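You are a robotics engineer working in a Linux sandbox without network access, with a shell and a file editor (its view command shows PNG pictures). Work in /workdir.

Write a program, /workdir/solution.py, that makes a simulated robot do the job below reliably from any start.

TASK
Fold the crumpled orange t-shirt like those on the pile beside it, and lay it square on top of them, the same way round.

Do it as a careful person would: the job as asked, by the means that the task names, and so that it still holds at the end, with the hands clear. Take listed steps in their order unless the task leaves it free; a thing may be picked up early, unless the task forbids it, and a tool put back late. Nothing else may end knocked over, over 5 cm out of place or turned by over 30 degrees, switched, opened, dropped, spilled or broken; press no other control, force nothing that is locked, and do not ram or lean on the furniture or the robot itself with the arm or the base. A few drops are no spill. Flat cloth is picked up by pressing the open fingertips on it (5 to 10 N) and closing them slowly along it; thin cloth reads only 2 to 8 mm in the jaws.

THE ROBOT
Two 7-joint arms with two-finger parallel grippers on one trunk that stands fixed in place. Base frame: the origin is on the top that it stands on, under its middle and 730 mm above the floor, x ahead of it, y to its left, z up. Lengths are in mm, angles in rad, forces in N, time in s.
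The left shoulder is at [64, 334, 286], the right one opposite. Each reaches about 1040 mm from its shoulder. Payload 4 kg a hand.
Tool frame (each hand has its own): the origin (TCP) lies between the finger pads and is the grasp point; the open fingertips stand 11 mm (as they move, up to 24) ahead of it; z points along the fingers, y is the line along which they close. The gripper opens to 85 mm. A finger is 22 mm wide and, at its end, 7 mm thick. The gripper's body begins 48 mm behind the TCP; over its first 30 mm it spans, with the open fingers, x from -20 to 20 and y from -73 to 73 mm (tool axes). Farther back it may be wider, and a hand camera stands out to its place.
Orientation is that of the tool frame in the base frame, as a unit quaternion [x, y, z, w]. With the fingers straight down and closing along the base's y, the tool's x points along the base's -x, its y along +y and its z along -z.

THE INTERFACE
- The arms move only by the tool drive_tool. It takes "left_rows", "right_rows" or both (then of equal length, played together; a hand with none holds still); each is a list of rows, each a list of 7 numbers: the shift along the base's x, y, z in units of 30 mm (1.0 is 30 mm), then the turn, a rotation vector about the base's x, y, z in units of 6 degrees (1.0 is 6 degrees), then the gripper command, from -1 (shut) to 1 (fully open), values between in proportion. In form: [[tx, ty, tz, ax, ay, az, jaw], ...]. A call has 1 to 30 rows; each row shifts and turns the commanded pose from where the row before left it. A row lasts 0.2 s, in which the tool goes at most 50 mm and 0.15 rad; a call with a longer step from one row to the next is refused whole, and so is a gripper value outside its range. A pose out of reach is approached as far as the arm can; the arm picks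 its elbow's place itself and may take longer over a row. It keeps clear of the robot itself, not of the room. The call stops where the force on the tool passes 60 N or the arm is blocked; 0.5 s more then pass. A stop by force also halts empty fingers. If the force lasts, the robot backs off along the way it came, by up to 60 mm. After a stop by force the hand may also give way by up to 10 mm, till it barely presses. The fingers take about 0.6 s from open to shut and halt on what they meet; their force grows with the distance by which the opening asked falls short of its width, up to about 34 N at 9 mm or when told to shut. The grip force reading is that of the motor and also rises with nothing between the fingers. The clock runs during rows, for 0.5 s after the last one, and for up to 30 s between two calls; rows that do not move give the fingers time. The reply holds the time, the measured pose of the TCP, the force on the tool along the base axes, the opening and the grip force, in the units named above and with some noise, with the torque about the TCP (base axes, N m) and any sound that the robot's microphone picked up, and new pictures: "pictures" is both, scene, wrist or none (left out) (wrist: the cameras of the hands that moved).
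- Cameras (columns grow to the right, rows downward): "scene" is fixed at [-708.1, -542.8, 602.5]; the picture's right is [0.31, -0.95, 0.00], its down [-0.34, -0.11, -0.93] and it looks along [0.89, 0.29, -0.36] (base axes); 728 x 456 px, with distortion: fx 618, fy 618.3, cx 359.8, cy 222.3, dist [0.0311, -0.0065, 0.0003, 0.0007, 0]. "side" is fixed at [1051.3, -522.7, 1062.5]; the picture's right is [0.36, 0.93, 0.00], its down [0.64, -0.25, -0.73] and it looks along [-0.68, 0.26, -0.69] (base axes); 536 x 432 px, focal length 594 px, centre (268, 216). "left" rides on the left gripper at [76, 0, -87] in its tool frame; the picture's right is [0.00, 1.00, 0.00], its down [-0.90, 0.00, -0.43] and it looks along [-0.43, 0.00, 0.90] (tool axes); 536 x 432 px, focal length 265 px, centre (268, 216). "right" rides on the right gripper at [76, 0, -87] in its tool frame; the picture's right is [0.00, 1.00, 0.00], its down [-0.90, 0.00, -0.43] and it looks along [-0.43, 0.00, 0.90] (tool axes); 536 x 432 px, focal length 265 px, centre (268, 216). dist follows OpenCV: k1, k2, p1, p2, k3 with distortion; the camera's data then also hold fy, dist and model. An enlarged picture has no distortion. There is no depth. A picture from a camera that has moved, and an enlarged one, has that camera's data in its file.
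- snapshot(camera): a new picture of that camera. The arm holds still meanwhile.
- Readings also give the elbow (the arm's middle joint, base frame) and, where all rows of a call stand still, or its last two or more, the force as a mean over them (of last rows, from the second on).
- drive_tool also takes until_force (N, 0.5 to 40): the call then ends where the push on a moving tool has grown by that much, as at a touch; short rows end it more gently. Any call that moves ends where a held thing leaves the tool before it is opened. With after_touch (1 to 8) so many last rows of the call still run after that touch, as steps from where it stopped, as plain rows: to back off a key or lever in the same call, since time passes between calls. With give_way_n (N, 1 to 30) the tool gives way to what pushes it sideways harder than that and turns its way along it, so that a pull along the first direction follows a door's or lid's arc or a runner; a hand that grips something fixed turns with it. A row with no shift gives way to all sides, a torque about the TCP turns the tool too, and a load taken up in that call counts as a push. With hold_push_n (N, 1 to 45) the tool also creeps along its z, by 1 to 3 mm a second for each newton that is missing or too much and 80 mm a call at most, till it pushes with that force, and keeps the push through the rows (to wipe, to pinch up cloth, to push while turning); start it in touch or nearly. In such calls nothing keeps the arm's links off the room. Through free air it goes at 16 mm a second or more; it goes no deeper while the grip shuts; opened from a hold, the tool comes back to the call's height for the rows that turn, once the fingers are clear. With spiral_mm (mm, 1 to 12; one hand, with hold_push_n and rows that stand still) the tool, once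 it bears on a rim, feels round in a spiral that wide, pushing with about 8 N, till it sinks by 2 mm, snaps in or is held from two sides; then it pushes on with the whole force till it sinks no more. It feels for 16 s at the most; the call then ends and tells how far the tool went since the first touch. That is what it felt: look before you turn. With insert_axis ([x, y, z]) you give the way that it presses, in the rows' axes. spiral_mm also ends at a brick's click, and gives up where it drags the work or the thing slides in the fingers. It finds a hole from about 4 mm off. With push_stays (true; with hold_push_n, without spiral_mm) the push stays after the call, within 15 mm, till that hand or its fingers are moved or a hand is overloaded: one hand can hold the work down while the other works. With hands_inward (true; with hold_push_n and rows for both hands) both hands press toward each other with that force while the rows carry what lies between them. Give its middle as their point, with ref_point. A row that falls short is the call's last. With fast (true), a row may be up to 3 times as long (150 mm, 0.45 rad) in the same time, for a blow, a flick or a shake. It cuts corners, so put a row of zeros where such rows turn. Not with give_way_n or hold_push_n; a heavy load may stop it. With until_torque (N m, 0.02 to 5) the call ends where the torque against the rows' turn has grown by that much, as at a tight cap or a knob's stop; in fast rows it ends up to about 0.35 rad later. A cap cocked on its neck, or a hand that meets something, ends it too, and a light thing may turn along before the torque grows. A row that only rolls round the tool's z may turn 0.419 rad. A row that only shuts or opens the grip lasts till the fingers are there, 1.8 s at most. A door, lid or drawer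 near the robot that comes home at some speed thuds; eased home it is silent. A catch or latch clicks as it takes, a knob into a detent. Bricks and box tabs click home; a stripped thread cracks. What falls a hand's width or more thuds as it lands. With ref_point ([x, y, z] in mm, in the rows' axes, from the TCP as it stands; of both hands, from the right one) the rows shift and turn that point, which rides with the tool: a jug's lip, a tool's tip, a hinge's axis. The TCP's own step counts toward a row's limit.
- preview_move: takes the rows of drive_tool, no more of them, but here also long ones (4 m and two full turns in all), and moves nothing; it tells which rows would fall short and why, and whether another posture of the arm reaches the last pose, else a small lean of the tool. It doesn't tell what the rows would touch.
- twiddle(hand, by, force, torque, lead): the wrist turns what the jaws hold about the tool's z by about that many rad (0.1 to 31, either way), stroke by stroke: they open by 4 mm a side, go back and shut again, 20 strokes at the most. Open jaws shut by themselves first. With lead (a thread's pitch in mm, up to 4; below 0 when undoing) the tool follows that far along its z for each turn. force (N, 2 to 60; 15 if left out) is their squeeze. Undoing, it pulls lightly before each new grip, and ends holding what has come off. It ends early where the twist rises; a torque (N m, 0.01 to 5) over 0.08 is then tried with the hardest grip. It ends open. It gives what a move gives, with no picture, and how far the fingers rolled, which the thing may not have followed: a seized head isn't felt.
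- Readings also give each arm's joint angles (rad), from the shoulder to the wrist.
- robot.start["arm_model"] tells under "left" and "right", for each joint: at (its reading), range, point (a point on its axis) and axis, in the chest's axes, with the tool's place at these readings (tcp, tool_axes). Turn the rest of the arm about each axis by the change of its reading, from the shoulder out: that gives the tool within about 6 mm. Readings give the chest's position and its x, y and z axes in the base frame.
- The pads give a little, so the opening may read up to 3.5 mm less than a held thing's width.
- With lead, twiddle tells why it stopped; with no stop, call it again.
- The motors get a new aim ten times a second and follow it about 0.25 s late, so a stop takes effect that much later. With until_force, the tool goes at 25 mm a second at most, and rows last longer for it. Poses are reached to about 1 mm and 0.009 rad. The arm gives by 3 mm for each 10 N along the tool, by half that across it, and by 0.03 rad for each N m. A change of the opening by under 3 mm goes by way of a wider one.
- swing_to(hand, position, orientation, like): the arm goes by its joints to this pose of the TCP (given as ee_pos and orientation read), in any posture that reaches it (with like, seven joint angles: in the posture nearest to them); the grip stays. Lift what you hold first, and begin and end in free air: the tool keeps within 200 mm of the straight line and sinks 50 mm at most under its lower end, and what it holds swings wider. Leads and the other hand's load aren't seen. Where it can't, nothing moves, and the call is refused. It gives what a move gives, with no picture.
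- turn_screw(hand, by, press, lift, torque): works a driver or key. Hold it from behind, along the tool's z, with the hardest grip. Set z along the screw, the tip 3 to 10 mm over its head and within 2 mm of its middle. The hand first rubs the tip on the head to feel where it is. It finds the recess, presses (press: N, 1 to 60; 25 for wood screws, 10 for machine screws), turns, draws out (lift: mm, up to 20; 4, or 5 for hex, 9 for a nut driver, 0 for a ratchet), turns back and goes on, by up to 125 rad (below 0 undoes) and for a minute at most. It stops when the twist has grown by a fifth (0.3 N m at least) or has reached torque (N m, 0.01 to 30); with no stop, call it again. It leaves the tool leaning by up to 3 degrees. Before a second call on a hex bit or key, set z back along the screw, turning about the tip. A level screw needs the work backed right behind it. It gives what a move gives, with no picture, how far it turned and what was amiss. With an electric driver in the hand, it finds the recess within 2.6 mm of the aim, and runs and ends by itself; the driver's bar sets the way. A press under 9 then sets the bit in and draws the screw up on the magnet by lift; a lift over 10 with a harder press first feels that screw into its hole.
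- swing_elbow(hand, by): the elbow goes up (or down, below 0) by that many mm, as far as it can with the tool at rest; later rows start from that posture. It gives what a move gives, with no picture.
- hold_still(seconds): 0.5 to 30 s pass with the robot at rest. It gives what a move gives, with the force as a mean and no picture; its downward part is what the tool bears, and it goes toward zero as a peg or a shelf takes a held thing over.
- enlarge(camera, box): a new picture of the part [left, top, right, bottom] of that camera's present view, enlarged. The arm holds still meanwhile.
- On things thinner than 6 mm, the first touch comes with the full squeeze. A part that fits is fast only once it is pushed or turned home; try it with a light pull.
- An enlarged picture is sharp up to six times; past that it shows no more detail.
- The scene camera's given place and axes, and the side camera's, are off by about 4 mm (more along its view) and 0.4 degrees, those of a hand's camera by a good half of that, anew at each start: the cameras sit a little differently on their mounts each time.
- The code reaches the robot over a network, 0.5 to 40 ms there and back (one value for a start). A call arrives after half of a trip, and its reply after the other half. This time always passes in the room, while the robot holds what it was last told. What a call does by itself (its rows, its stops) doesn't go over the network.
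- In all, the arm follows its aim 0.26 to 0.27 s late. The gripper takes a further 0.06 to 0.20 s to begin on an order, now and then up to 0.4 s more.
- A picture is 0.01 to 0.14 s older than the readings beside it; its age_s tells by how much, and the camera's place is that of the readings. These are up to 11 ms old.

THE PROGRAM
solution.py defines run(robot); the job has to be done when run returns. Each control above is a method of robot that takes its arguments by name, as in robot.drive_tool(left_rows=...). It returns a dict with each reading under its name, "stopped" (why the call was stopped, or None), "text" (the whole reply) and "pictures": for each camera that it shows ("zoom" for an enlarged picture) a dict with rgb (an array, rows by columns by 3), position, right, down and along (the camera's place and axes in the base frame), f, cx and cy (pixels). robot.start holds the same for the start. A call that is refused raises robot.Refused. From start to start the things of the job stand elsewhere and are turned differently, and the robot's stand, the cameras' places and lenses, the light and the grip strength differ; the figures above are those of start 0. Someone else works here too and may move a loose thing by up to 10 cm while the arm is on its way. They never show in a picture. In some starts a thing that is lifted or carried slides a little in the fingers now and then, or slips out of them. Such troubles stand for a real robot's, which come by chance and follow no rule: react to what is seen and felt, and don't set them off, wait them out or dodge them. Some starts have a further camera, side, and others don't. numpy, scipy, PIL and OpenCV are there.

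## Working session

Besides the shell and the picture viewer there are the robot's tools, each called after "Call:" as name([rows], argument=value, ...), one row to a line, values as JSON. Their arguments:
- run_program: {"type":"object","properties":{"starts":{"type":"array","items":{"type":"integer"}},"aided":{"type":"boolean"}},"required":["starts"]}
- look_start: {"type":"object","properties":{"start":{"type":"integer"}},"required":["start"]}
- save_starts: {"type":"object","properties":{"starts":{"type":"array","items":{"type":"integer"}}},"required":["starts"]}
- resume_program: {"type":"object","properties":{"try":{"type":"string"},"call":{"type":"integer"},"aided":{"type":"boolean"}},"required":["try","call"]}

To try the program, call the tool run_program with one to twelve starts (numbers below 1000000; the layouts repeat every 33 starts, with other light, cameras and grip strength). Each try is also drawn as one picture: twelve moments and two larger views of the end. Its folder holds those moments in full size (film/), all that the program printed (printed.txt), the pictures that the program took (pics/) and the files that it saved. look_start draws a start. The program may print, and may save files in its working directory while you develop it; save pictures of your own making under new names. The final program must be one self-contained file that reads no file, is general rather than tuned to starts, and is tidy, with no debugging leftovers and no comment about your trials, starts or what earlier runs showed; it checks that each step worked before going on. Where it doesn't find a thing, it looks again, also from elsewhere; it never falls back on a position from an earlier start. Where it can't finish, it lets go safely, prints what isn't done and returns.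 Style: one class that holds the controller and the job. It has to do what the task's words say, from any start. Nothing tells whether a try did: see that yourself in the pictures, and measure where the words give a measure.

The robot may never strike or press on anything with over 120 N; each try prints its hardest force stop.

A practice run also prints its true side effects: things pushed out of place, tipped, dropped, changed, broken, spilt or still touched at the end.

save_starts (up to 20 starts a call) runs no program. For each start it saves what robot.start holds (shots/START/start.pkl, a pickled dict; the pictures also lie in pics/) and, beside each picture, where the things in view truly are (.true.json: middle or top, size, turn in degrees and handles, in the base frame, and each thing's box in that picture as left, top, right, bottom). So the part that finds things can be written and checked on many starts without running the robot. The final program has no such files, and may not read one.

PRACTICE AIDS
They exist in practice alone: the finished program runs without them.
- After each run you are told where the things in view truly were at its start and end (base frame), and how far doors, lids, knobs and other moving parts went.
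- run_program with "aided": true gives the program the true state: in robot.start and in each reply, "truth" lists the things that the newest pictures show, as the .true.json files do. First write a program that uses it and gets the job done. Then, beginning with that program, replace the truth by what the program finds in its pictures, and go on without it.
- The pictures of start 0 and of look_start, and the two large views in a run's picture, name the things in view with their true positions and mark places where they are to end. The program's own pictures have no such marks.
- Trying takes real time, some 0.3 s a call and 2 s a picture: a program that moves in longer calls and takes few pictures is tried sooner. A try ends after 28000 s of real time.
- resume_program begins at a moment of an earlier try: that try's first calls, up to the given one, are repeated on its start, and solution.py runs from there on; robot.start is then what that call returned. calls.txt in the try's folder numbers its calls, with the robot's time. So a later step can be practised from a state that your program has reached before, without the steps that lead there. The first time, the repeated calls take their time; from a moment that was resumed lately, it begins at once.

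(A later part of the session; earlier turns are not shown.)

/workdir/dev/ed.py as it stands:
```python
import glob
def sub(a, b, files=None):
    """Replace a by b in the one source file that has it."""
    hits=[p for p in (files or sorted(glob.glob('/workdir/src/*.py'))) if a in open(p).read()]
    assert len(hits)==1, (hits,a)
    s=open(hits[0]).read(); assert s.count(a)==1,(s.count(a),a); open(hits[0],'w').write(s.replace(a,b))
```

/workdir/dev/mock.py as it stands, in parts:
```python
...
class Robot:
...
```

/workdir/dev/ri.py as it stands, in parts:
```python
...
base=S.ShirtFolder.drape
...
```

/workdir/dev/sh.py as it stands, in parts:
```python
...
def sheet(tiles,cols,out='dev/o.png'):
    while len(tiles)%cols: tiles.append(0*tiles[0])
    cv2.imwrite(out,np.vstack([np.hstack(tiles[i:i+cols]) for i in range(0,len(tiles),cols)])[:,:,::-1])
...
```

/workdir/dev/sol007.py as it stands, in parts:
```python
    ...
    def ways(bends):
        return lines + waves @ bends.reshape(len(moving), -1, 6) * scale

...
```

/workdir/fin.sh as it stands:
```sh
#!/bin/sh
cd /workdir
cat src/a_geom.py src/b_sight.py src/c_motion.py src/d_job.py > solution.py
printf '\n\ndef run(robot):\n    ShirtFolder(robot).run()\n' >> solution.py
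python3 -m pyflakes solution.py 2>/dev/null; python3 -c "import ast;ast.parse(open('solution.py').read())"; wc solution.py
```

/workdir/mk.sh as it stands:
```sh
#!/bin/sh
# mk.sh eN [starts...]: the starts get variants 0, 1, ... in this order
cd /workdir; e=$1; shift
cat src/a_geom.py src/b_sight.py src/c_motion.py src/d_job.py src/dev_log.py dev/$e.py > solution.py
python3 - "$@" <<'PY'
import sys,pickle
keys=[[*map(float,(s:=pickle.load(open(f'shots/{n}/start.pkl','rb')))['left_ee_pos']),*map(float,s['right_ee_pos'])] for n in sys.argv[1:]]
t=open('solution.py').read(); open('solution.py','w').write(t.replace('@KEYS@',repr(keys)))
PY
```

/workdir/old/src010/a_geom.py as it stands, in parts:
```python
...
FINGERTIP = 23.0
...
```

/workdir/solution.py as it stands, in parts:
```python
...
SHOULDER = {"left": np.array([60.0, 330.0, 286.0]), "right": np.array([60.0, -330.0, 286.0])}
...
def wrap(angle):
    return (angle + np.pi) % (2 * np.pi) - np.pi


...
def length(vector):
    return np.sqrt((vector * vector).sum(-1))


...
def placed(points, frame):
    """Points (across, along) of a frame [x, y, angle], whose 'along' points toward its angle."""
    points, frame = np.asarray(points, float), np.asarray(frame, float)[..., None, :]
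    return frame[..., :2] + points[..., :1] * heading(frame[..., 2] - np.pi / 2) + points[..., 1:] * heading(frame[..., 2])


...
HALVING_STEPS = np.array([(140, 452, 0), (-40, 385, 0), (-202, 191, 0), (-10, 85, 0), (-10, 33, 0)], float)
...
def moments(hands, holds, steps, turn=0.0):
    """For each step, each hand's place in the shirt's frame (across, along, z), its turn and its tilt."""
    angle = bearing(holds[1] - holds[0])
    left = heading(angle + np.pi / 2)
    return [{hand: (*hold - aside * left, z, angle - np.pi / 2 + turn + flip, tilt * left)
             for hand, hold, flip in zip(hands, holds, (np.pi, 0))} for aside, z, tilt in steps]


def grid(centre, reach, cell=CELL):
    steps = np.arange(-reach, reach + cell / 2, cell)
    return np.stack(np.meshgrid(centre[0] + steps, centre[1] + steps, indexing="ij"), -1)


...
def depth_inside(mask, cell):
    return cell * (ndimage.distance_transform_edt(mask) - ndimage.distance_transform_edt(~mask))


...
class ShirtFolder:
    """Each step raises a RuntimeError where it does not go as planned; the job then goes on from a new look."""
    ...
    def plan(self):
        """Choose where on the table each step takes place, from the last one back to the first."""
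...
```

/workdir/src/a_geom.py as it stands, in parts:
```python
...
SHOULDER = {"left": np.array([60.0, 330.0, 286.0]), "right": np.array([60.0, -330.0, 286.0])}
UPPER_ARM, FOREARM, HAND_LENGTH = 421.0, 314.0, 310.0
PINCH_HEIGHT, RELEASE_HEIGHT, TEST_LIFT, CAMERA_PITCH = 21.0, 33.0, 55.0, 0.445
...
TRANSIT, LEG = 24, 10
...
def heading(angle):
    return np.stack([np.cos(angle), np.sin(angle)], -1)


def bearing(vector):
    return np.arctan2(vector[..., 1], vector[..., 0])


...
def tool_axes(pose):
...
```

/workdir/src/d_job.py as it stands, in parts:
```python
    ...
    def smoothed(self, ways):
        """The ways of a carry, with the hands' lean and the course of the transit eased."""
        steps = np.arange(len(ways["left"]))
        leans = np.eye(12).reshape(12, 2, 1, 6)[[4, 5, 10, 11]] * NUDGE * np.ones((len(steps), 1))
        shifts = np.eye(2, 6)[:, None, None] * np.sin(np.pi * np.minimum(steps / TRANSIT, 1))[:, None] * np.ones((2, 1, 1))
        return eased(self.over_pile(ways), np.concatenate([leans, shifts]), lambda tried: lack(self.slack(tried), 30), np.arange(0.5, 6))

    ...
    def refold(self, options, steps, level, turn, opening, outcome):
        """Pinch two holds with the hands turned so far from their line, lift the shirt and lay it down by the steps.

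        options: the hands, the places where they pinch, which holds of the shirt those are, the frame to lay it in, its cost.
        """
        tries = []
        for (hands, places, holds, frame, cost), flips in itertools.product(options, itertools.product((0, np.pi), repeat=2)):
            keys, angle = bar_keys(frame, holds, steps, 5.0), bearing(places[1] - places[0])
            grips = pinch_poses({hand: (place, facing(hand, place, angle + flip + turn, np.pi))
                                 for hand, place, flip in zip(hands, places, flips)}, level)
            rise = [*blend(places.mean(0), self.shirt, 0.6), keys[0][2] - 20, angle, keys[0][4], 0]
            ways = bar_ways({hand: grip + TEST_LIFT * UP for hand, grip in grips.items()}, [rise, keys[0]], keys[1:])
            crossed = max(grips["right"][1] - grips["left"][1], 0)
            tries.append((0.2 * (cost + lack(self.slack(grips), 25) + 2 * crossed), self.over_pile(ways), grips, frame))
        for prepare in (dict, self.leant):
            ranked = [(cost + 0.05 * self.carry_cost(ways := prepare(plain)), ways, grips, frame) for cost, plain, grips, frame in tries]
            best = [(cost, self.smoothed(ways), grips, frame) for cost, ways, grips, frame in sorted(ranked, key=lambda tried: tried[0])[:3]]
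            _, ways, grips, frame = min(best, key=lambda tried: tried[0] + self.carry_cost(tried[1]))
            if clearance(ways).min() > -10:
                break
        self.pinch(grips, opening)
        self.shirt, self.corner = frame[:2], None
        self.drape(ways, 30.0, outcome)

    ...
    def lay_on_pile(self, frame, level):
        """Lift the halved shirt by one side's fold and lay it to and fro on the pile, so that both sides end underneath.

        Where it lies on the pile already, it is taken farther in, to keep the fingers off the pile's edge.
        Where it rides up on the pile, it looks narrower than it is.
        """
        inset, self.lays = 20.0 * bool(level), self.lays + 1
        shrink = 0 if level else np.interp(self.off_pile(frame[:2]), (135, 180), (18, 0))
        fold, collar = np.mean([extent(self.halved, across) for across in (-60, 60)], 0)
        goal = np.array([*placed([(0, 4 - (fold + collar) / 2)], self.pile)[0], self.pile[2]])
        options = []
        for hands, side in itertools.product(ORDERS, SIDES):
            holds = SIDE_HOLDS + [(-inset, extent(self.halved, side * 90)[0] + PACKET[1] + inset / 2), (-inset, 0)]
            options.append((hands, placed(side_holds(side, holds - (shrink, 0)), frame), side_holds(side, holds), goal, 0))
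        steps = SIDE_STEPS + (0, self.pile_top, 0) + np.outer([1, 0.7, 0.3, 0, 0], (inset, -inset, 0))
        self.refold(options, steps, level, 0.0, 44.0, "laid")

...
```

View /workdir/dev/o.png

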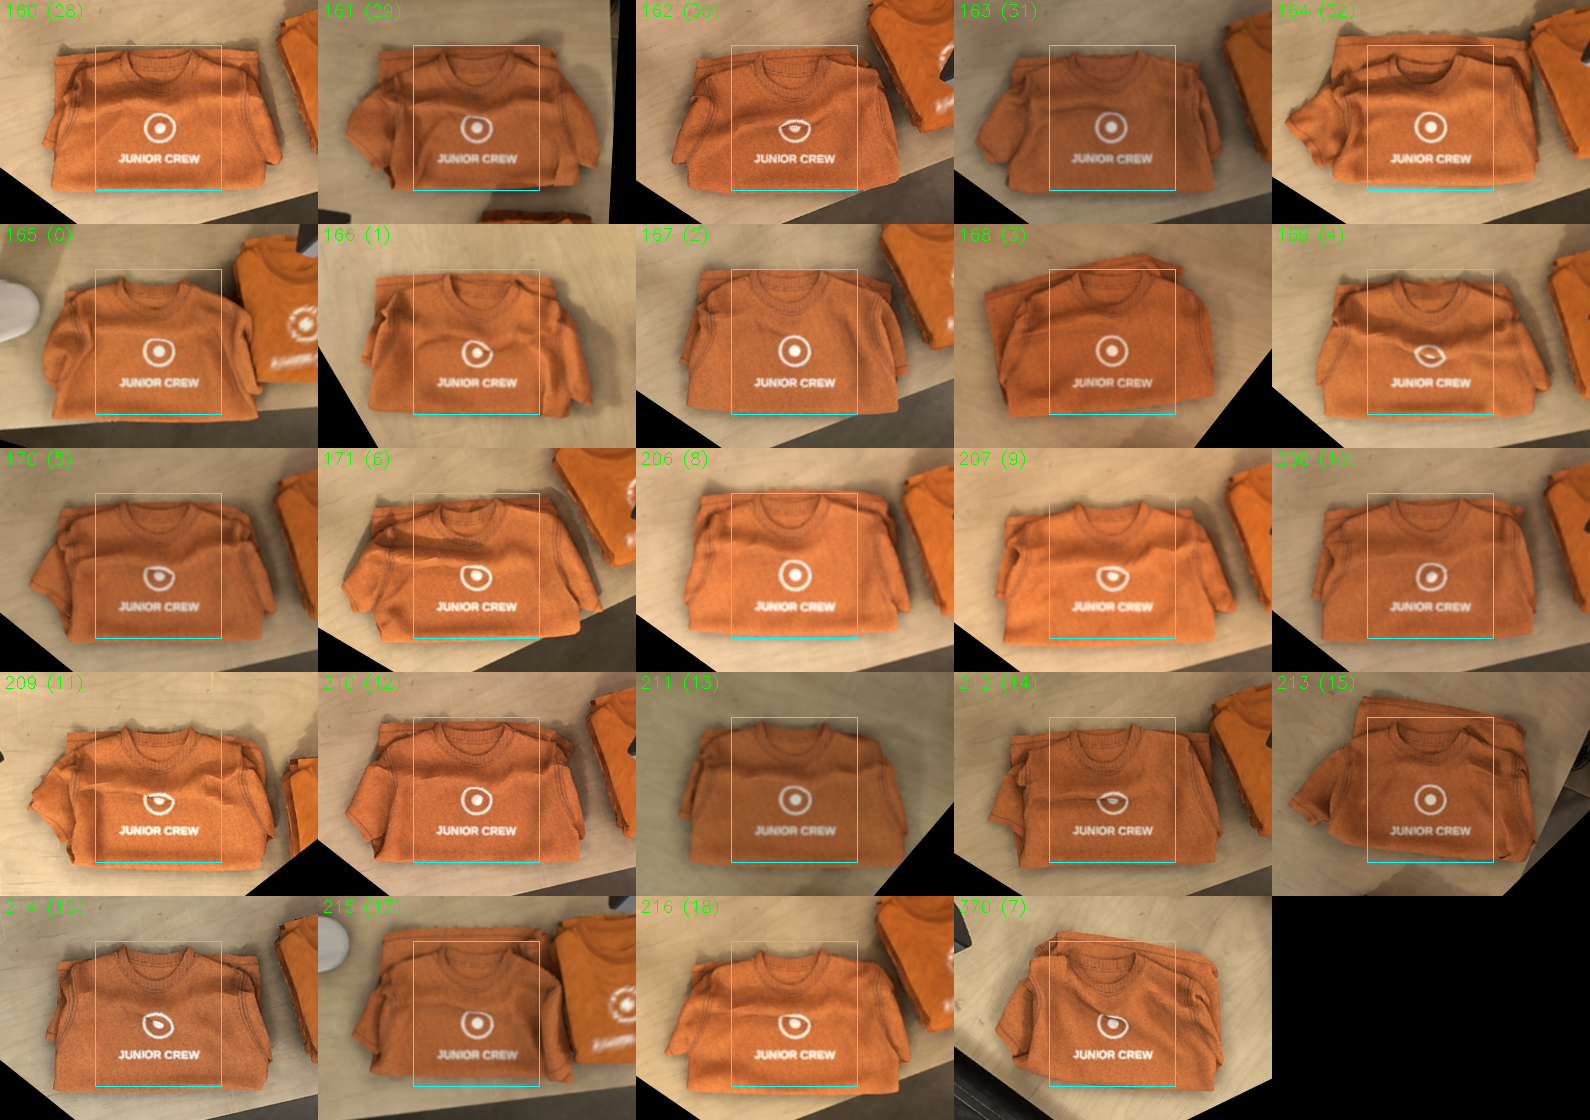

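```bash
cd /workdir && cat dev/ri.py; ls dev; sed -n 1,60p dev/mock.py; nproc
```

```text
"""Mock runs in which the cloth is put into its ideal state after each drape; draws the plans."""
import sys,os,time,importlib.util
sys.path.insert(0,'/workdir/dev')
import mock, numpy as np, cv2
from render import render
spec=importlib.util.spec_from_file_location('S','/workdir/solution.py'); S=importlib.util.module_from_spec(spec); spec.loader.exec_module(S)
log=[]
def put(self,r,frame,kind,side=1):
    c=r.c; p=c.uv+(0,98); z=np.full(len(p),3.); air=np.zeros(len(p))
    if kind>=1:
        low=p[:,1]<-130; p[low,1]=-260-p[low,1]; p[:,0]=np.clip(p[:,0],-215,215); air[~low]=2
    if kind==2:
        out=np.abs(p[:,0])>107; p[out,0]=np.sign(p[out,0])*214-p[out,0]; air[out]=-2; z+=66
    if kind==0:
        h=S.DIAGONAL_HOLDS; n=S.heading(S.bearing(h[1]-h[0])+np.pi/2); d=(p-h[0])@n; p[d>0]-=2*d[d>0,None]*n; air[d<=0]=2*side; p[:,0]*=side
    c.x=np.column_stack([S.placed(p,frame),z]); c.x[:,2]=np.maximum(z,r.ground(c.x)+1); c.v*=0; c.air=air; c.calm=999; c.pins={}
base=S.ShirtFolder.drape
def drape(self,ways,*pace):
    s=self.slack(ways); loc=sys._getframe(1).f_locals; f=sys._getframe(1)
    while f.f_code.co_name not in ('spread','refold'): f=f.f_back
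    frame=f.f_locals['diagonal'] if f.f_code.co_name=='spread' else f.f_locals['frame']; kind=0 if f.f_code.co_name=='spread' else 1 if self.stage=='halve' else 2
    log.append((kind,(frame,f.f_locals.get('side',1)),ways,round(s.min()),tuple(map(int,np.unravel_index(s.argmin(),s.shape))),float(round(max(S.length(w[:,4:]).max() for w in ways.values()),2)),round(min(S.length(w[:,:2]-S.SHOULDER[h][:2]).min() for h,w in ways.items()))))
    base(self,ways,*pace); put(self,self.robot,frame,kind,f.f_locals.get('side',1))
S.ShirtFolder.drape=drape
tiles=[]
for s in map(int,sys.argv[1:]):
    d=f'/tmp/mock/{s}'; os.makedirs(d,exist_ok=True); os.chdir(d); t=time.time(); log.clear()
    r=mock.Robot(s,S,render); S.run(r); w={}
    for e in r.worst:
        k=(e[0],e[2]); w[k]=min(w.get(k,0),e[3]) if e[1]!='table' else 'table'
    print(f'start {s}: t={r.t:.0f} awake={r.awake_t:.0f} calls={r.ncall} wall={time.time()-t:.0f}',w,[l[3:] for l in log],flush=True)
    px=lambda q:(np.stack([750-q[...,1],950-q[...,0]],-1)/3.6).astype(np.int32)
    im=np.full((360,400,3),60,np.uint8); cv2.fillPoly(im,[px(r.table)],(120,165,200))
    cv2.fillPoly(im,[px(r.pile+np.array([(122,107),(122,-107),(-122,-107),(-122,107)])@mock.R2(r.pile_yaw).T)],(30,60,150))
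    for c in ((60,330),(60,-330),(0,0)): cv2.circle(im,tuple(map(int,px(np.array(c,float)))),13,(230,230,230),-1)
    for kind,(frame,side),ways,*_ in log[:3]:
        col=[(255,0,0),(0,130,0),(0,0,255)][kind]
        poly=[np.vstack([(167,-367),(172,-92),(216,-103),(270,-9),S.SHOULDERS,(-270,-9)]),S.HALVED,S.PACKET*np.array([(1,1),(1,-1),(-1,-1),(-1,1)])][kind]
        cv2.polylines(im,[px(S.placed(poly*(side,1),frame))],True,col,2)
        for h,way in ways.items():
            cv2.polylines(im,[px(way)],False,col,1); cv2.putText(im,h[0].upper(),tuple(map(int,px(way[-1]))),0,.45,(255,255,255),1); cv2.circle(im,tuple(map(int,px(way[0]))),3,col,-1)
    cv2.putText(im,str(s),(4,18),0,.6,(0,255,0),2); tiles.append(im)
while len(tiles)%4: tiles.append(0*tiles[0])
cv2.imwrite('/workdir/dev/o.png',np.vstack([np.hstack(tiles[i:i+4]) for i in range(0,len(tiles),4)]))
bias.py
e1.py
e10.py
e11.py
e12.py
e13.py
e14.py
e15.py
e16.py
e17.py
e2.py
e3.py
e4.py
e5.py
e6.py
e7.py
e8.py
e9.py
ed.py
end.py
ex.py
f7.py
f7b.py
geo.py
gf.py
hd.py
hs.py
hv.py
lay.py
lg.py
lib0.py
m.py
mock.py
mont.py
mos.py
o.png
o1.png
o2.png
pin.py
pl.py
pole.py
pp.py
pt.py
q.py
raw.py
render.py
ri.py
rm.py
sc.py
scene0.png
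scene1.png
scene2.png
seq.py
sh.py
side0.png
side1.png
side2.png
sidev.py
sol007.py
sol010.py
st.py
sv.py
t1.py
t10.py
t11.py
t2.py
t3.py
t4.py
t5.py
t6.py
t7.py
t8.py
t9.py
tm.py
tp.py
tr.py
v1.py
vis.py
wt.py
x.sh
x1.py
x2.py
"""A cheap stand-in for the robot: perfect arms, a one-layer cloth without self-contact, flat-shaded pictures."""
import os
os.environ['OMP_NUM_THREADS'] = os.environ['OPENBLAS_NUM_THREADS'] = '1'
import numpy as np, cv2, pickle, scipy.sparse as sp
from scipy.spatial import Delaunay
from scipy.spatial.transform import Rotation as Rot
cv2.setNumThreads(1)
HANDS = ('left', 'right')
HALF = [(0, 0), (56, 16), (150, -29), (270, -107), (216, -201), (172, -190), (167, -465), (0, -465)]
KEY = [(-167, -465), (167, -465), (270, -107), (-270, -107), (0, 0)]
# robot place in the table frame and its turn
LAY = {}
for s in (2, 6, 18, 21, 25, 26, 30): LAY[s] = (-303, -248, 0)
for s in (4, 5, 8, 9, 10, 12, 14, 16, 20, 22, 28, 31, 32): LAY[s] = (-403, -247, 0)
LAY.update({11: (-503, -247, 0), 0: (-303, -298, 45), 17: (-404, -298, 45), 24: (-253, -297, 45), 27: (-353, -298, 45), 19: (-703, -348, 45),
            29: (-603, -347, 45), 3: (-753, -398, 45), 13: (-753, -398, 45), 15: (-753, -298, 45), 1: (-703, -247, -45), 23: (-503, -247, -45), 7: (-203, -148, -90)})
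TABLE = np.array([(180, 150), (180, -650), (-885, -650), (-1020, -515), (-1020, 150)], float)


def R2(a): return np.array([[np.cos(a), -np.sin(a)], [np.sin(a), np.cos(a)]])


def mesh(h=24):
    out = np.array(HALF[:-1] + [(-x, y) for x, y in HALF[-2:0:-1]], float)
    pts = []
    for a, b in zip(out, np.roll(out, -1, 0)):
        n = max(1, round(np.linalg.norm(b - a) / h)); pts += [a + (b - a) * i / n for i in range(n)]
    c = out.astype(np.float32)
    for j, y in enumerate(np.arange(-10, -480, -h * .87)):
        for x in np.arange(-288, 290, h) + (j % 2) * h / 2:
            if cv2.pointPolygonTest(c, (float(x), float(y)), True) > h * .55: pts.append((x, y))
    pts = np.array(pts); tri = Delaunay(pts).simplices
    tri = np.array([t for t in tri if cv2.pointPolygonTest(c, tuple(map(float, pts[t].mean(0))), True) > 2])
    return pts, tri


class Cloth:
    def __init__(self, bend=12.):
        self.uv, self.tri = mesh(); n = self.n = len(self.uv); self.dt = dt = .0125
        ed = {}
        for t in self.tri:
            for i in range(3): ed.setdefault(tuple(sorted((t[i], t[(i + 1) % 3]))), []).append(t[(i + 2) % 3])
        E = np.array(list(ed)); m = len(E)
        self.D = sp.csr_matrix((np.tile([1., -1], m), (np.repeat(np.arange(m), 2), E.ravel())), (m, n)); self.DT = self.D.T.tocsr()
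        self.L = np.linalg.norm(self.D @ self.uv, axis=1); B = np.zeros((n, n))
        for (a, b), o in ed.items():
            if len(o) == 2:
                ids = [a, b, *o]; w = np.linalg.svd(np.vstack([self.uv[ids].T, np.ones(4)]))[2][-1]; B[np.ix_(ids, ids)] += np.outer(w, w)
        self.k = 60.; self.A = np.eye(n) + self.k * (self.DT @ self.D).toarray() + bend * dt * dt * 200 * B
        self.pins = {}; self.inv = {}; self.key = [int(np.argmin(np.linalg.norm(self.uv - k, axis=1))) for k in KEY]
        self.x = np.column_stack([self.uv, np.full(n, 2.)]); self.v = np.zeros((n, 3)); self.air = np.zeros(n); self.t = 0; self.calm = 0

    def step(self, targets, ground):
        dt = self.dt; ids = np.concatenate([p[0] for p in self.pins.values()] + [np.zeros(0, int)]); key = tuple(ids)
        if key not in self.inv:
            A = self.A.copy(); A[ids, ids] += 3000; self.inv = {key: np.linalg.inv(A).astype(np.float32)}
        y = self.x + dt * self.v * .985; y[:, 2] -= 9810 * dt * dt; base = y.copy()
        for h, (i, off) in self.pins.items(): base[i] += 3000 * (targets[h][0] + off @ targets[h][1].T)
        g = ground(self.x); lam = getattr(self, 'lam', np.zeros((self.n, 3))); x = self.x + dt * self.v
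        for it in range(8):
2
```

```bash
cd /workdir && cat > dev/plans.py <<'PY'
import sys,importlib.util; sys.path.insert(0,'/workdir/dev')
import mock,numpy as np,cv2
spec=importlib.util.spec_from_file_location('S','/workdir/solution.py'); S=importlib.util.module_from_spec(spec); spec.loader.exec_module(S)
np.set_printoptions(precision=2,suppress=True,linewidth=200)
for n in map(int,sys.argv[1:] or (2,4,11,0,17,24,27,19,29,3,15,1,23,7)):
    r=mock.Robot(n,S,None); f=S.ShirtFolder.__new__(S.ShirtFolder); f.area=S.grid((300,0),900,5.); f.pile_top=62.; f.openings={}; f.halvings={}
    m=cv2.fillPoly(np.zeros(f.area.shape[:2],np.uint8),[((r.table-f.area[0,0])/5)[:,::-1].round().astype(np.int32)],1)>0
    f.table=S.depth_inside(m,5.); f.pile=np.array([*r.pile,S.wrap(r.pile_yaw+np.pi)]); f.plan()
    out=[]
    for hands,(c,fr) in f.halvings.items():
        rad=[int(S.length(S.placed([v[:2]],fr)[0]-S.SHOULDER[h][:2])) for mo in S.moments(hands,S.SHOULDER_HOLDS,S.HALVING_STEPS[[0,-1]]) for h,v in mo.items()]
        out.append(f'{hands[0][0]} {c:.0f} {fr[:2].round()} {fr[2]:.2f} d{S.length(fr[:2]-f.pile[:2]):.0f} r{rad}')
    print(n,f.pile.round(1),' | '.join(out),flush=True)
PY
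python3 dev/plans.py
```

```text
2 [303.  248.   -3.1] l 2110 [314. -33.] 2.76 d281 r[201, 241, 339, 243] | r 3958 [310. -33.] -1.68 d281 r[146, 681, 286, 572]
4 [403.  247.   -3.1] l 889 [376. -68.] 2.88 d316 r[266, 199, 396, 272] | r 2263 [365. -48.] -1.80 d297 r[173, 720, 311, 626]
11 [503.  247.   -3.1] l 1486 [419. -64.] 3.06 d322 r[295, 207, 409, 327] | r 2853 [380. -41.] -1.80 d313 r[189, 723, 325, 632]
0 [425.   -3.5   2.4] l 3786 [ 295. -189.] 2.22 d226 r[358, 213, 508, 133] | r 5883 [275. 189.] 0.78 d244 r[718, 274, 569, 150]
17 [496.4 -75.    2.4] l 1910 [ 337. -254.] 2.20 d240 r[438, 160, 588, 139] | r 3106 [322. 115.] 0.84 d258 r[704, 290, 554, 208]
24 [388.9  31.1   2.4] l 20477 [ 271. -149.] 2.16 d215 r[322, 267, 471, 158] | r 28205 [248. 201.] 0.90 d221 r[730, 230, 581, 107]
27 [460.3 -38.9   2.4] l 1919 [ 314. -223.] 2.24 d235 r[394, 176, 544, 128] | r 3913 [303. 158.] 0.78 d252 r[713, 292, 563, 182]
19 [ 743.2 -251.     2.4] l 4968 [ 450. -127.] 2.62 d318 r[374, 234, 522, 298] | r 5817 [407. -79.] 1.34 d378 r[669, 315, 560, 398]
29 [ 671.8 -181.     2.4] l 2554 [411. -41.] 2.36 d296 r[337, 347, 479, 312] | r 3349 [341. -13.] 1.54 d371 r[664, 204, 554, 324]
3 [ 813.9 -251.     2.4] l 7316 [ 493. -130.] 2.72 d343 r[399, 248, 546, 345] | r 8191 [478. -88.] 1.40 d373 r[719, 372, 622, 451]
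15 [ 743.2 -321.7    2.4] l 7913 [ 442. -173.] 2.56 d336 r[404, 204, 553, 273] | r 8727 [ 431. -115.] 1.24 d374 r[669, 370, 560, 436]
1 [322.4 671.8  -2.4] l 38493 [376. 340.] -3.12 d336 r[186, 540, 305, 594] | r 39498 [317. 153.] -1.06 d519 r[334, 552, 405, 429]
23 [181.  530.3  -2.4] l 36737 [353. 321.] 3.08 d271 r[177, 530, 287, 566] | r 37373 [302. 135.] -1.12 d413 r[303, 550, 386, 426]
7 [-148.   203.    -1.6] l 78489 [263.  80.] -2.66 d429 r[219, 215, 176, 347] | r 78350 [302. 134.] -0.52 d455 r[421, 512, 383, 365]
```

```bash
cd /workdir && grep -h "^pile" runs/02[57]_start{172,205,238,271,304,337}/log.txt 2>/dev/null | cut -c1-150; python3 dev/end.py '025_start172,025_start205,025_start238,027_start304,027_start337,030_start370'; cp dev/o.png dev/o1.png; python3 - <<'PY'
import sys,glob; sys.path.insert(0,'dev')
import cv2,numpy as np
from st import sheet
tiles=[]
for run in ('030_start370','027_start304'):
    fs=sorted(f for f in glob.glob(f'runs/{run}/pics/*.png') if 'left' in f[-10:] or 'right' in f[-10:])[-4:-2]
    fs+=sorted(glob.glob(f'runs/{run}/film/*.png'))[-3:-1]
    for f in fs:
        a=cv2.resize(cv2.imread(f)[...,::-1],(470,340)).copy(); cv2.putText(a,run[-3:]+' '+f.split('/')[-1][:-4],(4,16),0,.55,(0,255,0),1); tiles.append(a)
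sheet(tiles,4)
a=cv2.imread('dev/o.png'); b=cv2.imread('dev/o1.png'); b=np.pad(b,((0,0),(0,a.shape[1]-b.shape[1]),(0,0))); cv2.imwrite('dev/o.png',np.vstack([a,b]))
PY
```

```text
pile [-144.97  205.85   -1.57] 57.0 {'name': 'folded orange t-shirt', 'centre': [-148.0, 203.0, 52.0], 'size': [215.0, 244.0, 21.0], 'yaw': -180.0, 't
pile [-150.84  202.33   -1.59] 54.8 {'name': 'folded orange t-shirt', 'centre': [-148.0, 203.0, 52.0], 'size': [215.0, 244.0, 21.0], 'yaw': -180.0, 't
pile [-144.92  200.91   -1.56] 59.3 {'name': 'folded orange t-shirt', 'centre': [-148.0, 203.0, 52.0], 'size': [215.0, 244.0, 21.0], 'yaw': -180.0, 't
pile [-143.55  205.2    -1.57] 57.4 {'name': 'folded orange t-shirt', 'centre': [-148.0, 203.0, 52.0], 'size': [215.0, 244.0, 21.0], 'yaw': -180.0, 't
pile [-148.14  206.81   -1.58] 58.3 {'name': 'folded orange t-shirt', 'centre': [-148.0, 203.0, 52.0], 'size': [215.0, 244.0, 21.0], 'yaw': -180.0, 't
pile [-145.66  201.27   -1.57] 56.6 {'name': 'folded orange t-shirt', 'centre': [-148.0, 203.0, 52.0], 'size': [215.0, 244.0, 21.0], 'yaw': -180.0, 't
```

View /workdir/dev/o.png

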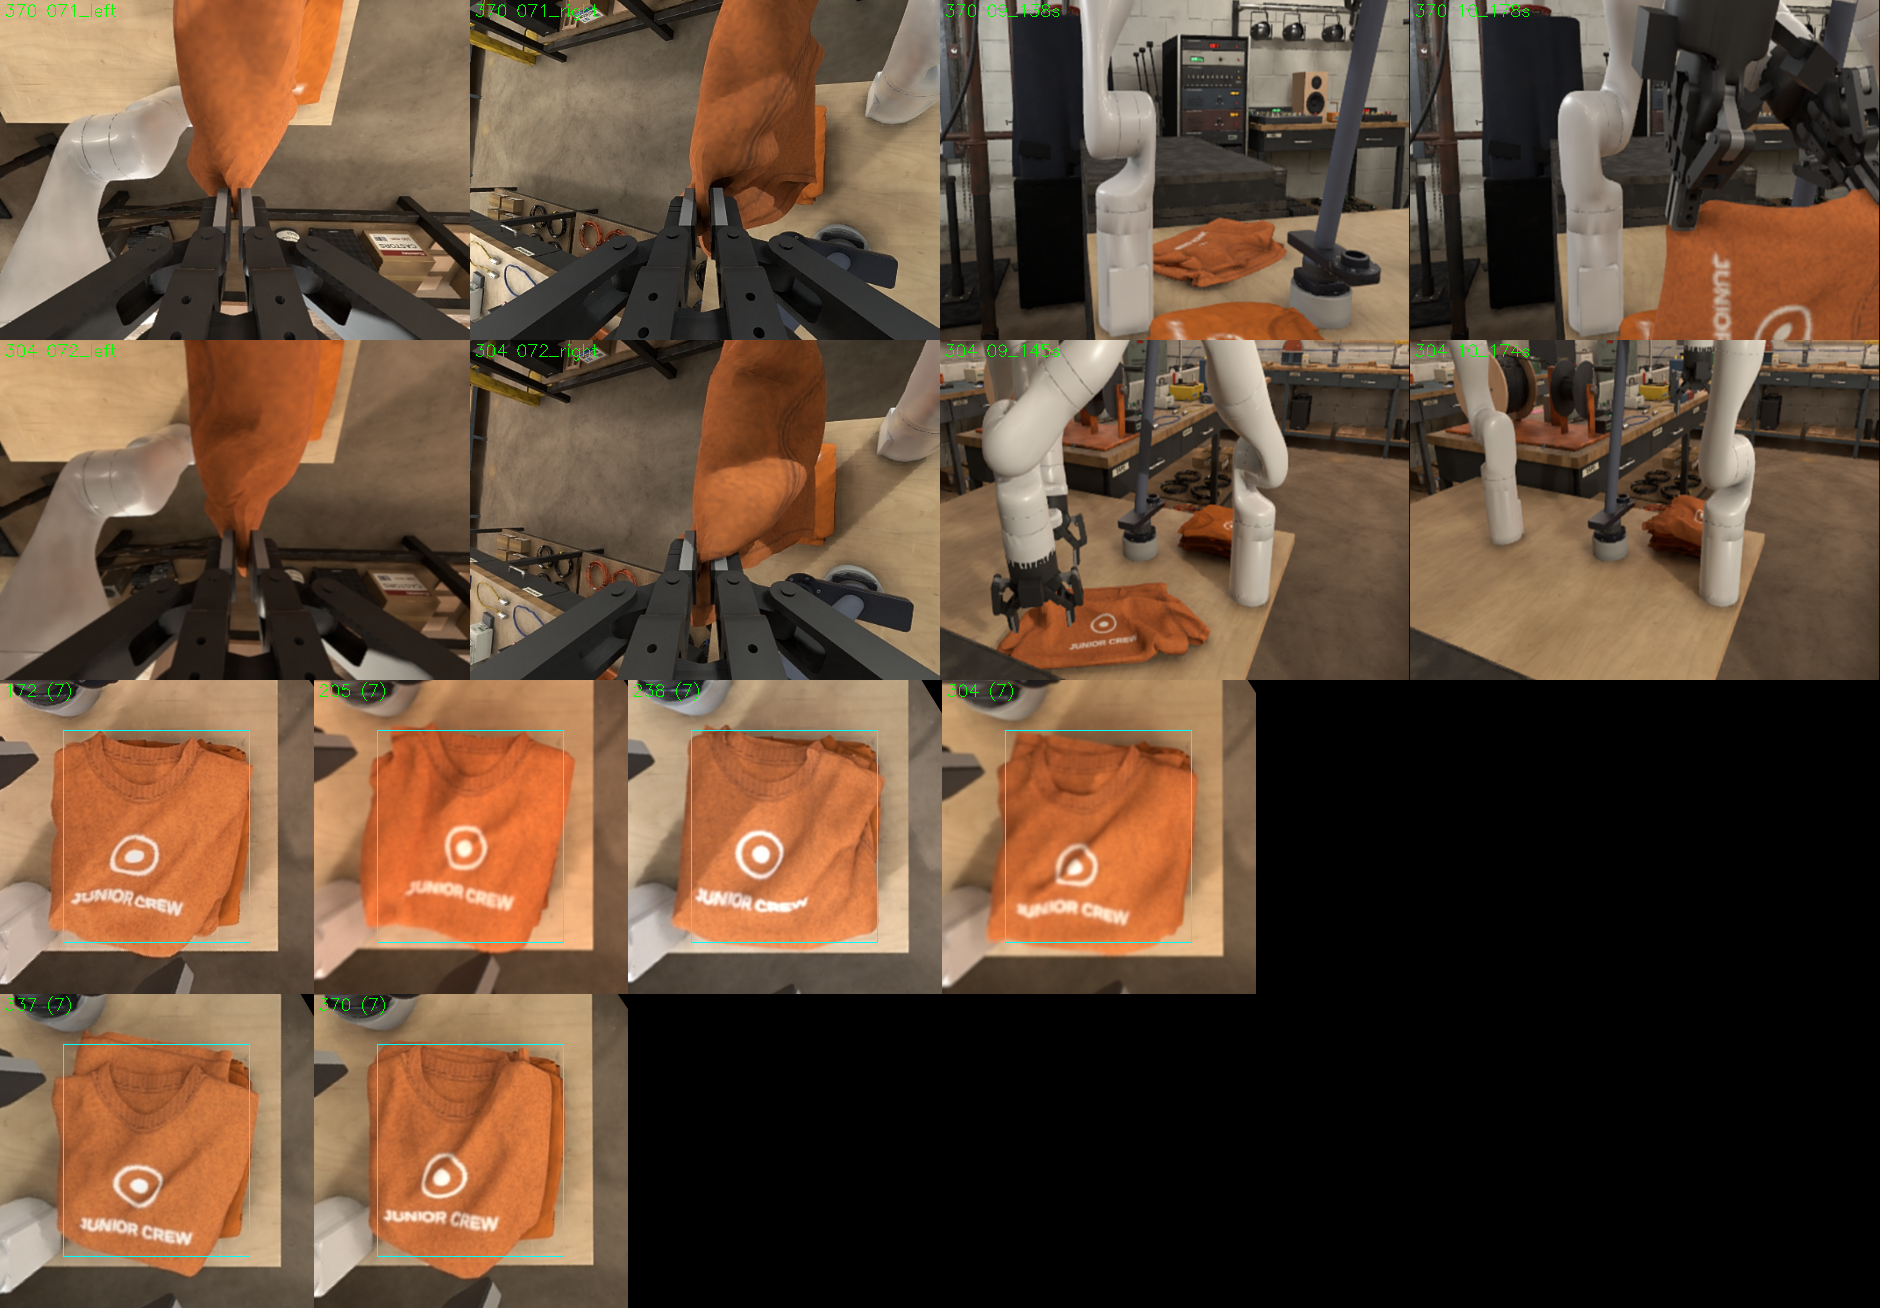

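```bash
cd /workdir && ./mk.sh e14 && python3 - <<'PY'
t=open('dev/ri.py').read()
t=t.replace("    base(self,ways,*pace); put","""    a,b=ways.values()
    if kind: print('   kind',kind,list(ways),'lean across/along the bar', [[(lambda z,u:(round(float(z[0]*-u[1]+z[1]*u[0]),2),round(float(z@u),2)))(S.tool_axes(w[i])[2][:2],S.heading(S.bearing(b[i]-a[i]))) for w in (a,b)] for i in (24,34,-1)])
    base(self,ways,*pace); put""")
open('dev/ri.py','w').write(t)
PY
(python3 dev/ri.py 7 1 23 3 15 > /tmp/a.txt & python3 dev/ri.py 2 4 0 17 24 29 19 > /tmp/b.txt; wait); grep -v "^\[" /tmp/a.txt /tmp/b.txt -h; ./fin.sh
```

```text
   kind 1 ['right', 'left'] lean across/along the bar [[(-0.0, 0.01), (-0.08, 0.01)], [(0.0, 0.0), (0.0, 0.0)], [(0.0, 0.0), (0.0, 0.0)]]
   kind 2 ['left', 'right'] lean across/along the bar [[(0.06, -0.03), (-0.77, 0.04)], [(0.63, -0.25), (-0.36, -0.07)], [(0.58, -0.2), (-0.76, 0.21)]]
start 7: t=103 awake=68 calls=38 wall=25 {} [(43, (24, 69), 0.29, 148), (39, (54, 70), 0.08, 189), (5, (34, 17), 0.91, 80)]
   kind 1 ['right', 'left'] lean across/along the bar [[(0.17, -0.0), (-0.14, 0.08)], [(0.28, -0.01), (-0.0, 0.0)], [(0.33, -0.01), (0.0, 0.0)]]
   kind 2 ['right', 'left'] lean across/along the bar [[(0.6, 0.73), (-0.01, 0.17)], [(0.74, 0.67), (-0.01, 0.02)], [(0.72, 0.46), (0.56, 0.01)]]
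start 1: t=96 awake=70 calls=35 wall=12 {} [(27, (34, 23), 0.3, 266), (9, (44, 16), 0.38, 307), (-3, (34, 0), 1.56, 252)]
   kind 1 ['left', 'right'] lean across/along the bar [[(-0.05, 0.08), (0.01, -0.12)], [(0.0, 0.0), (0.04, -0.08)], [(-0.01, 0.01), (0.0, 0.0)]]
   kind 2 ['right', 'left'] lean across/along the bar [[(0.69, 0.31), (-0.02, 0.05)], [(0.8, 0.12), (-0.03, 0.04)], [(0.73, -0.19), (0.51, -0.06)]]
start 23: t=95 awake=68 calls=34 wall=12 {} [(27, (31, 54), 0.12, 213), (32, (64, 63), 0.12, 175), (19, (39, 12), 1.15, 307)]
   kind 1 ['left', 'right'] lean across/along the bar [[(0.01, 0.0), (-0.0, 0.0)], [(0.09, 0.01), (0.0, 0.0)], [(0.0, 0.0), (0.0, 0.0)]]
   kind 2 ['left', 'right'] lean across/along the bar [[(0.06, 0.84), (0.48, 0.52)], [(0.21, 0.7), (0.64, 0.5)], [(0.53, 0.52), (0.67, 0.15)]]
start 3: t=93 awake=67 calls=35 wall=12 {} [(9, (24, 23), 0.6, 150), (41, (41, 0), 0.28, 259), (29, (64, 0), 1.08, 487)]
   kind 1 ['left', 'right'] lean across/along the bar [[(0.0, 0.0), (-0.02, 0.04)], [(0.05, 0.01), (0.0, 0.0)], [(0.0, 0.0), (-0.0, 0.0)]]
   kind 2 ['left', 'right'] lean across/along the bar [[(-0.05, 0.84), (0.35, 0.46)], [(0.1, 0.67), (0.45, 0.41)], [(0.44, 0.58), (0.58, 0.03)]]
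start 15: t=94 awake=68 calls=35 wall=13 {} [(39, (24, 19), 0.28, 138), (41, (13, 0), 0.23, 217), (29, (64, 0), 1.0, 445)]
   kind 1 ['left', 'right'] lean across/along the bar [[(-0.07, -0.04), (0.0, 0.01)], [(0.0, 0.0), (-0.0, 0.0)], [(-0.0, -0.0), (-0.03, 0.1)]]
   kind 2 ['right', 'left'] lean across/along the bar [[(0.25, 0.03), (-0.04, 0.01)], [(0.38, 0.02), (-0.03, 0.01)], [(0.6, -0.02), (0.55, 0.01)]]
start 2: t=98 awake=66 calls=35 wall=12 {(1, 23): -16, (2, 23): -15} [(25, (24, 23), 0.4, 124), (38, (44, 70), 0.1, 197), (27, (12, 43), 0.67, 243)]
   kind 1 ['left', 'right'] lean across/along the bar [[(0.0, -0.01), (-0.02, 0.07)], [(0.0, -0.01), (-0.0, 0.0)], [(0.0, -0.04), (-0.02, 0.02)]]
   kind 2 ['right', 'left'] lean across/along the bar [[(0.28, 0.15), (-0.04, 0.0)], [(0.38, 0.14), (-0.03, -0.03)], [(0.58, 0.0), (0.56, -0.01)]]
start 4: t=94 awake=66 calls=35 wall=12 {(1, 23): -24, (2, 23): -23} [(10, (24, 23), 0.53, 136), (29, (63, 61), 0.08, 198), (27, (12, 43), 0.64, 257)]
   kind 1 ['left', 'right'] lean across/along the bar [[(0.0, 0.0), (0.08, 0.05)], [(0.01, 0.0), (0.04, 0.35)], [(-0.0, 0.01), (0.15, 0.51)]]
   kind 2 ['left', 'right'] lean across/along the bar [[(-0.0, 0.02), (0.03, 0.01)], [(0.0, 0.0), (0.03, -0.0)], [(0.56, 0.0), (0.52, -0.04)]]
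start 0: t=93 awake=66 calls=36 wall=12 {} [(22, (24, 23), 0.61, 64), (24, (45, 70), 0.56, 132), (30, (64, 19), 0.6, 224)]
   kind 1 ['left', 'right'] lean across/along the bar [[(0.01, -0.0), (0.09, 0.08)], [(0.2, -0.01), (-0.08, 0.22)], [(0.0, 0.0), (-0.09, 0.41)]]
   kind 2 ['left', 'right'] lean across/along the bar [[(-0.01, 0.1), (0.07, 0.04)], [(0.0, 0.0), (0.1, 0.04)], [(0.56, -0.0), (0.56, -0.0)]]
start 17: t=98 awake=70 calls=35 wall=12 {} [(8, (0, 23), 0.5, 85), (25, (45, 70), 0.43, 134), (38, (34, 43), 0.6, 269)]
   kind 1 ['left', 'right'] lean across/along the bar [[(0.0, -0.0), (0.02, 0.03)], [(0.0, -0.0), (0.08, 0.33)], [(0.0, 0.0), (0.18, 0.43)]]
   kind 2 ['left', 'right'] lean across/along the bar [[(-0.0, 0.01), (0.02, 0.0)], [(0.0, 0.0), (-0.0, -0.01)], [(0.56, -0.0), (0.46, -0.04)]]
start 24: t=94 awake=66 calls=35 wall=12 {} [(23, (24, 23), 0.55, 81), (27, (45, 70), 0.49, 141), (30, (64, 19), 0.6, 212)]
Going on from a new look: the fingers do not get hold of the cloth
   kind 1 ['left', 'right'] lean across/along the bar [[(0.0, -0.0), (-0.0, -0.0)], [(0.0, -0.0), (0.0, 0.0)], [(0.0, 0.0), (-0.0, 0.0)]]
   kind 2 ['left', 'right'] lean across/along the bar [[(0.0, 0.55), (0.32, 0.28)], [(0.08, 0.28), (0.4, 0.25)], [(0.55, 0.09), (0.56, 0.0)]]
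start 29: t=123 awake=98 calls=47 wall=17 {} [(12, (24, 23), 0.57, 146), (44, (44, 0), 0.07, 257), (30, (64, 0), 0.7, 370)]
   kind 1 ['left', 'right'] lean across/along the bar [[(0.0, 0.0), (-0.0, 0.0)], [(0.01, 0.0), (0.0, 0.0)], [(0.0, 0.0), (-0.0, 0.0)]]
   kind 2 ['left', 'right'] lean across/along the bar [[(0.01, 0.75), (0.39, 0.42)], [(0.14, 0.56), (0.5, 0.39)], [(0.51, 0.41), (0.58, 0.02)]]
start 19: t=94 awake=67 calls=35 wall=12 {} [(14, (24, 23), 0.52, 134), (41, (43, 0), 0.16, 251), (29, (64, 0), 0.88, 432)]
 1191  8043 64482 solution.py
```

```bash
cd /workdir && python3 - <<'PY'
import sys; sys.path.insert(0,'dev')
from ed import sub
sub('UPPER_ARM, FOREARM, HAND_LENGTH = 421.0, 314.0, 310.0','UPPER_ARM, FOREARM, HAND_LENGTH, FINGERTIP = 421.0, 314.0, 310.0, 22.0')
open('src/a_geom.py','a').write('''

def abreast(ways):
    """The ways of a carry, moved so that the fingertips, from which the cloth hangs, keep in line however the hands lean."""
    first, second = ways.values()
    across = heading(bearing(second - first) + np.pi / 2)
    skew = ((tool_axes(second)[2] - tool_axes(first)[2])[:, :2] * across).sum(-1) * np.minimum(np.arange(len(first)) / TRANSIT, 1)
    shift = np.pad(FINGERTIP / 2 * skew[:, None] * across, ((0, 0), (0, 4)))
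    return dict(zip(ways, (first + shift, second - shift)))
''')
sub('best = [(cost, self.smoothed(ways), grips, frame) for cost','best = [(cost, self.smoothed(abreast(ways)), grips, frame) for cost')
sub('placed([(0, 4 - (fold + collar) / 2)]','placed([(0, 8 - (fold + collar) / 2)]')
PY
./mk.sh e14; (python3 dev/ri.py 7 1 23 3 > /tmp/a.txt & python3 dev/ri.py 2 4 0 15 > /tmp/b.txt; wait); grep -v "^\[\|kind 1" /tmp/a.txt /tmp/b.txt -h; ./fin.sh
```

```text
   kind 2 ['left', 'right'] lean across/along the bar [[(0.05, -0.03), (-0.76, 0.01)], [(0.61, -0.2), (-0.37, -0.04)], [(0.59, -0.12), (-0.74, 0.17)]]
start 7: t=103 awake=68 calls=38 wall=24 {} [(43, (24, 69), 0.29, 148), (39, (54, 70), 0.08, 189), (15, (34, 17), 0.87, 91)]
   kind 2 ['right', 'left'] lean across/along the bar [[(0.54, 0.77), (-0.02, 0.15)], [(0.68, 0.72), (-0.01, 0.02)], [(0.72, 0.46), (0.56, 0.02)]]
start 1: t=96 awake=70 calls=35 wall=12 {} [(27, (34, 23), 0.3, 266), (9, (44, 16), 0.38, 307), (4, (34, 0), 1.54, 252)]
   kind 2 ['right', 'left'] lean across/along the bar [[(0.66, 0.33), (-0.0, 0.05)], [(0.78, 0.16), (-0.01, 0.05)], [(0.75, -0.21), (0.51, -0.06)]]
start 23: t=95 awake=68 calls=34 wall=12 {} [(27, (31, 54), 0.12, 213), (32, (64, 63), 0.12, 176), (18, (38, 12), 1.14, 303)]
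   kind 2 ['left', 'right'] lean across/along the bar [[(0.1, 0.83), (0.51, 0.49)], [(0.24, 0.68), (0.66, 0.46)], [(0.54, 0.5), (0.67, 0.14)]]
start 3: t=93 awake=67 calls=35 wall=12 {} [(9, (24, 23), 0.6, 150), (43, (34, 0), 0.28, 259), (29, (64, 0), 1.07, 487)]
   kind 2 ['right', 'left'] lean across/along the bar [[(0.24, 0.03), (-0.02, 0.01)], [(0.38, 0.03), (-0.02, 0.01)], [(0.6, -0.02), (0.56, 0.01)]]
start 2: t=98 awake=66 calls=35 wall=12 {(1, 23): -16, (2, 23): -15} [(25, (24, 23), 0.4, 124), (38, (44, 70), 0.1, 198), (26, (12, 43), 0.67, 243)]
   kind 2 ['right', 'left'] lean across/along the bar [[(0.26, 0.16), (-0.04, 0.0)], [(0.37, 0.15), (-0.02, -0.03)], [(0.57, 0.0), (0.56, -0.01)]]
start 4: t=94 awake=66 calls=35 wall=12 {(1, 23): -24, (2, 23): -23} [(10, (24, 23), 0.53, 136), (29, (63, 61), 0.08, 198), (27, (12, 43), 0.63, 257)]
   kind 2 ['left', 'right'] lean across/along the bar [[(-0.0, 0.02), (0.03, 0.01)], [(0.0, 0.0), (0.03, 0.0)], [(0.56, 0.0), (0.51, -0.03)]]
start 0: t=94 awake=67 calls=36 wall=13 {} [(22, (24, 23), 0.61, 64), (24, (45, 70), 0.56, 132), (30, (64, 19), 0.6, 224)]
   kind 2 ['left', 'right'] lean across/along the bar [[(-0.01, 0.83), (0.37, 0.44)], [(0.13, 0.65), (0.47, 0.39)], [(0.45, 0.57), (0.58, 0.02)]]
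start 15: t=94 awake=68 calls=35 wall=12 {} [(39, (24, 19), 0.28, 138), (41, (13, 0), 0.23, 217), (29, (64, 0), 0.98, 445)]
 1200  8117 65015 solution.py
```

```bash
cd /workdir && cp -r src old/src031 && tail -4 solution.py
```

```text
def run(robot):
    ShirtFolder(robot).run()
```

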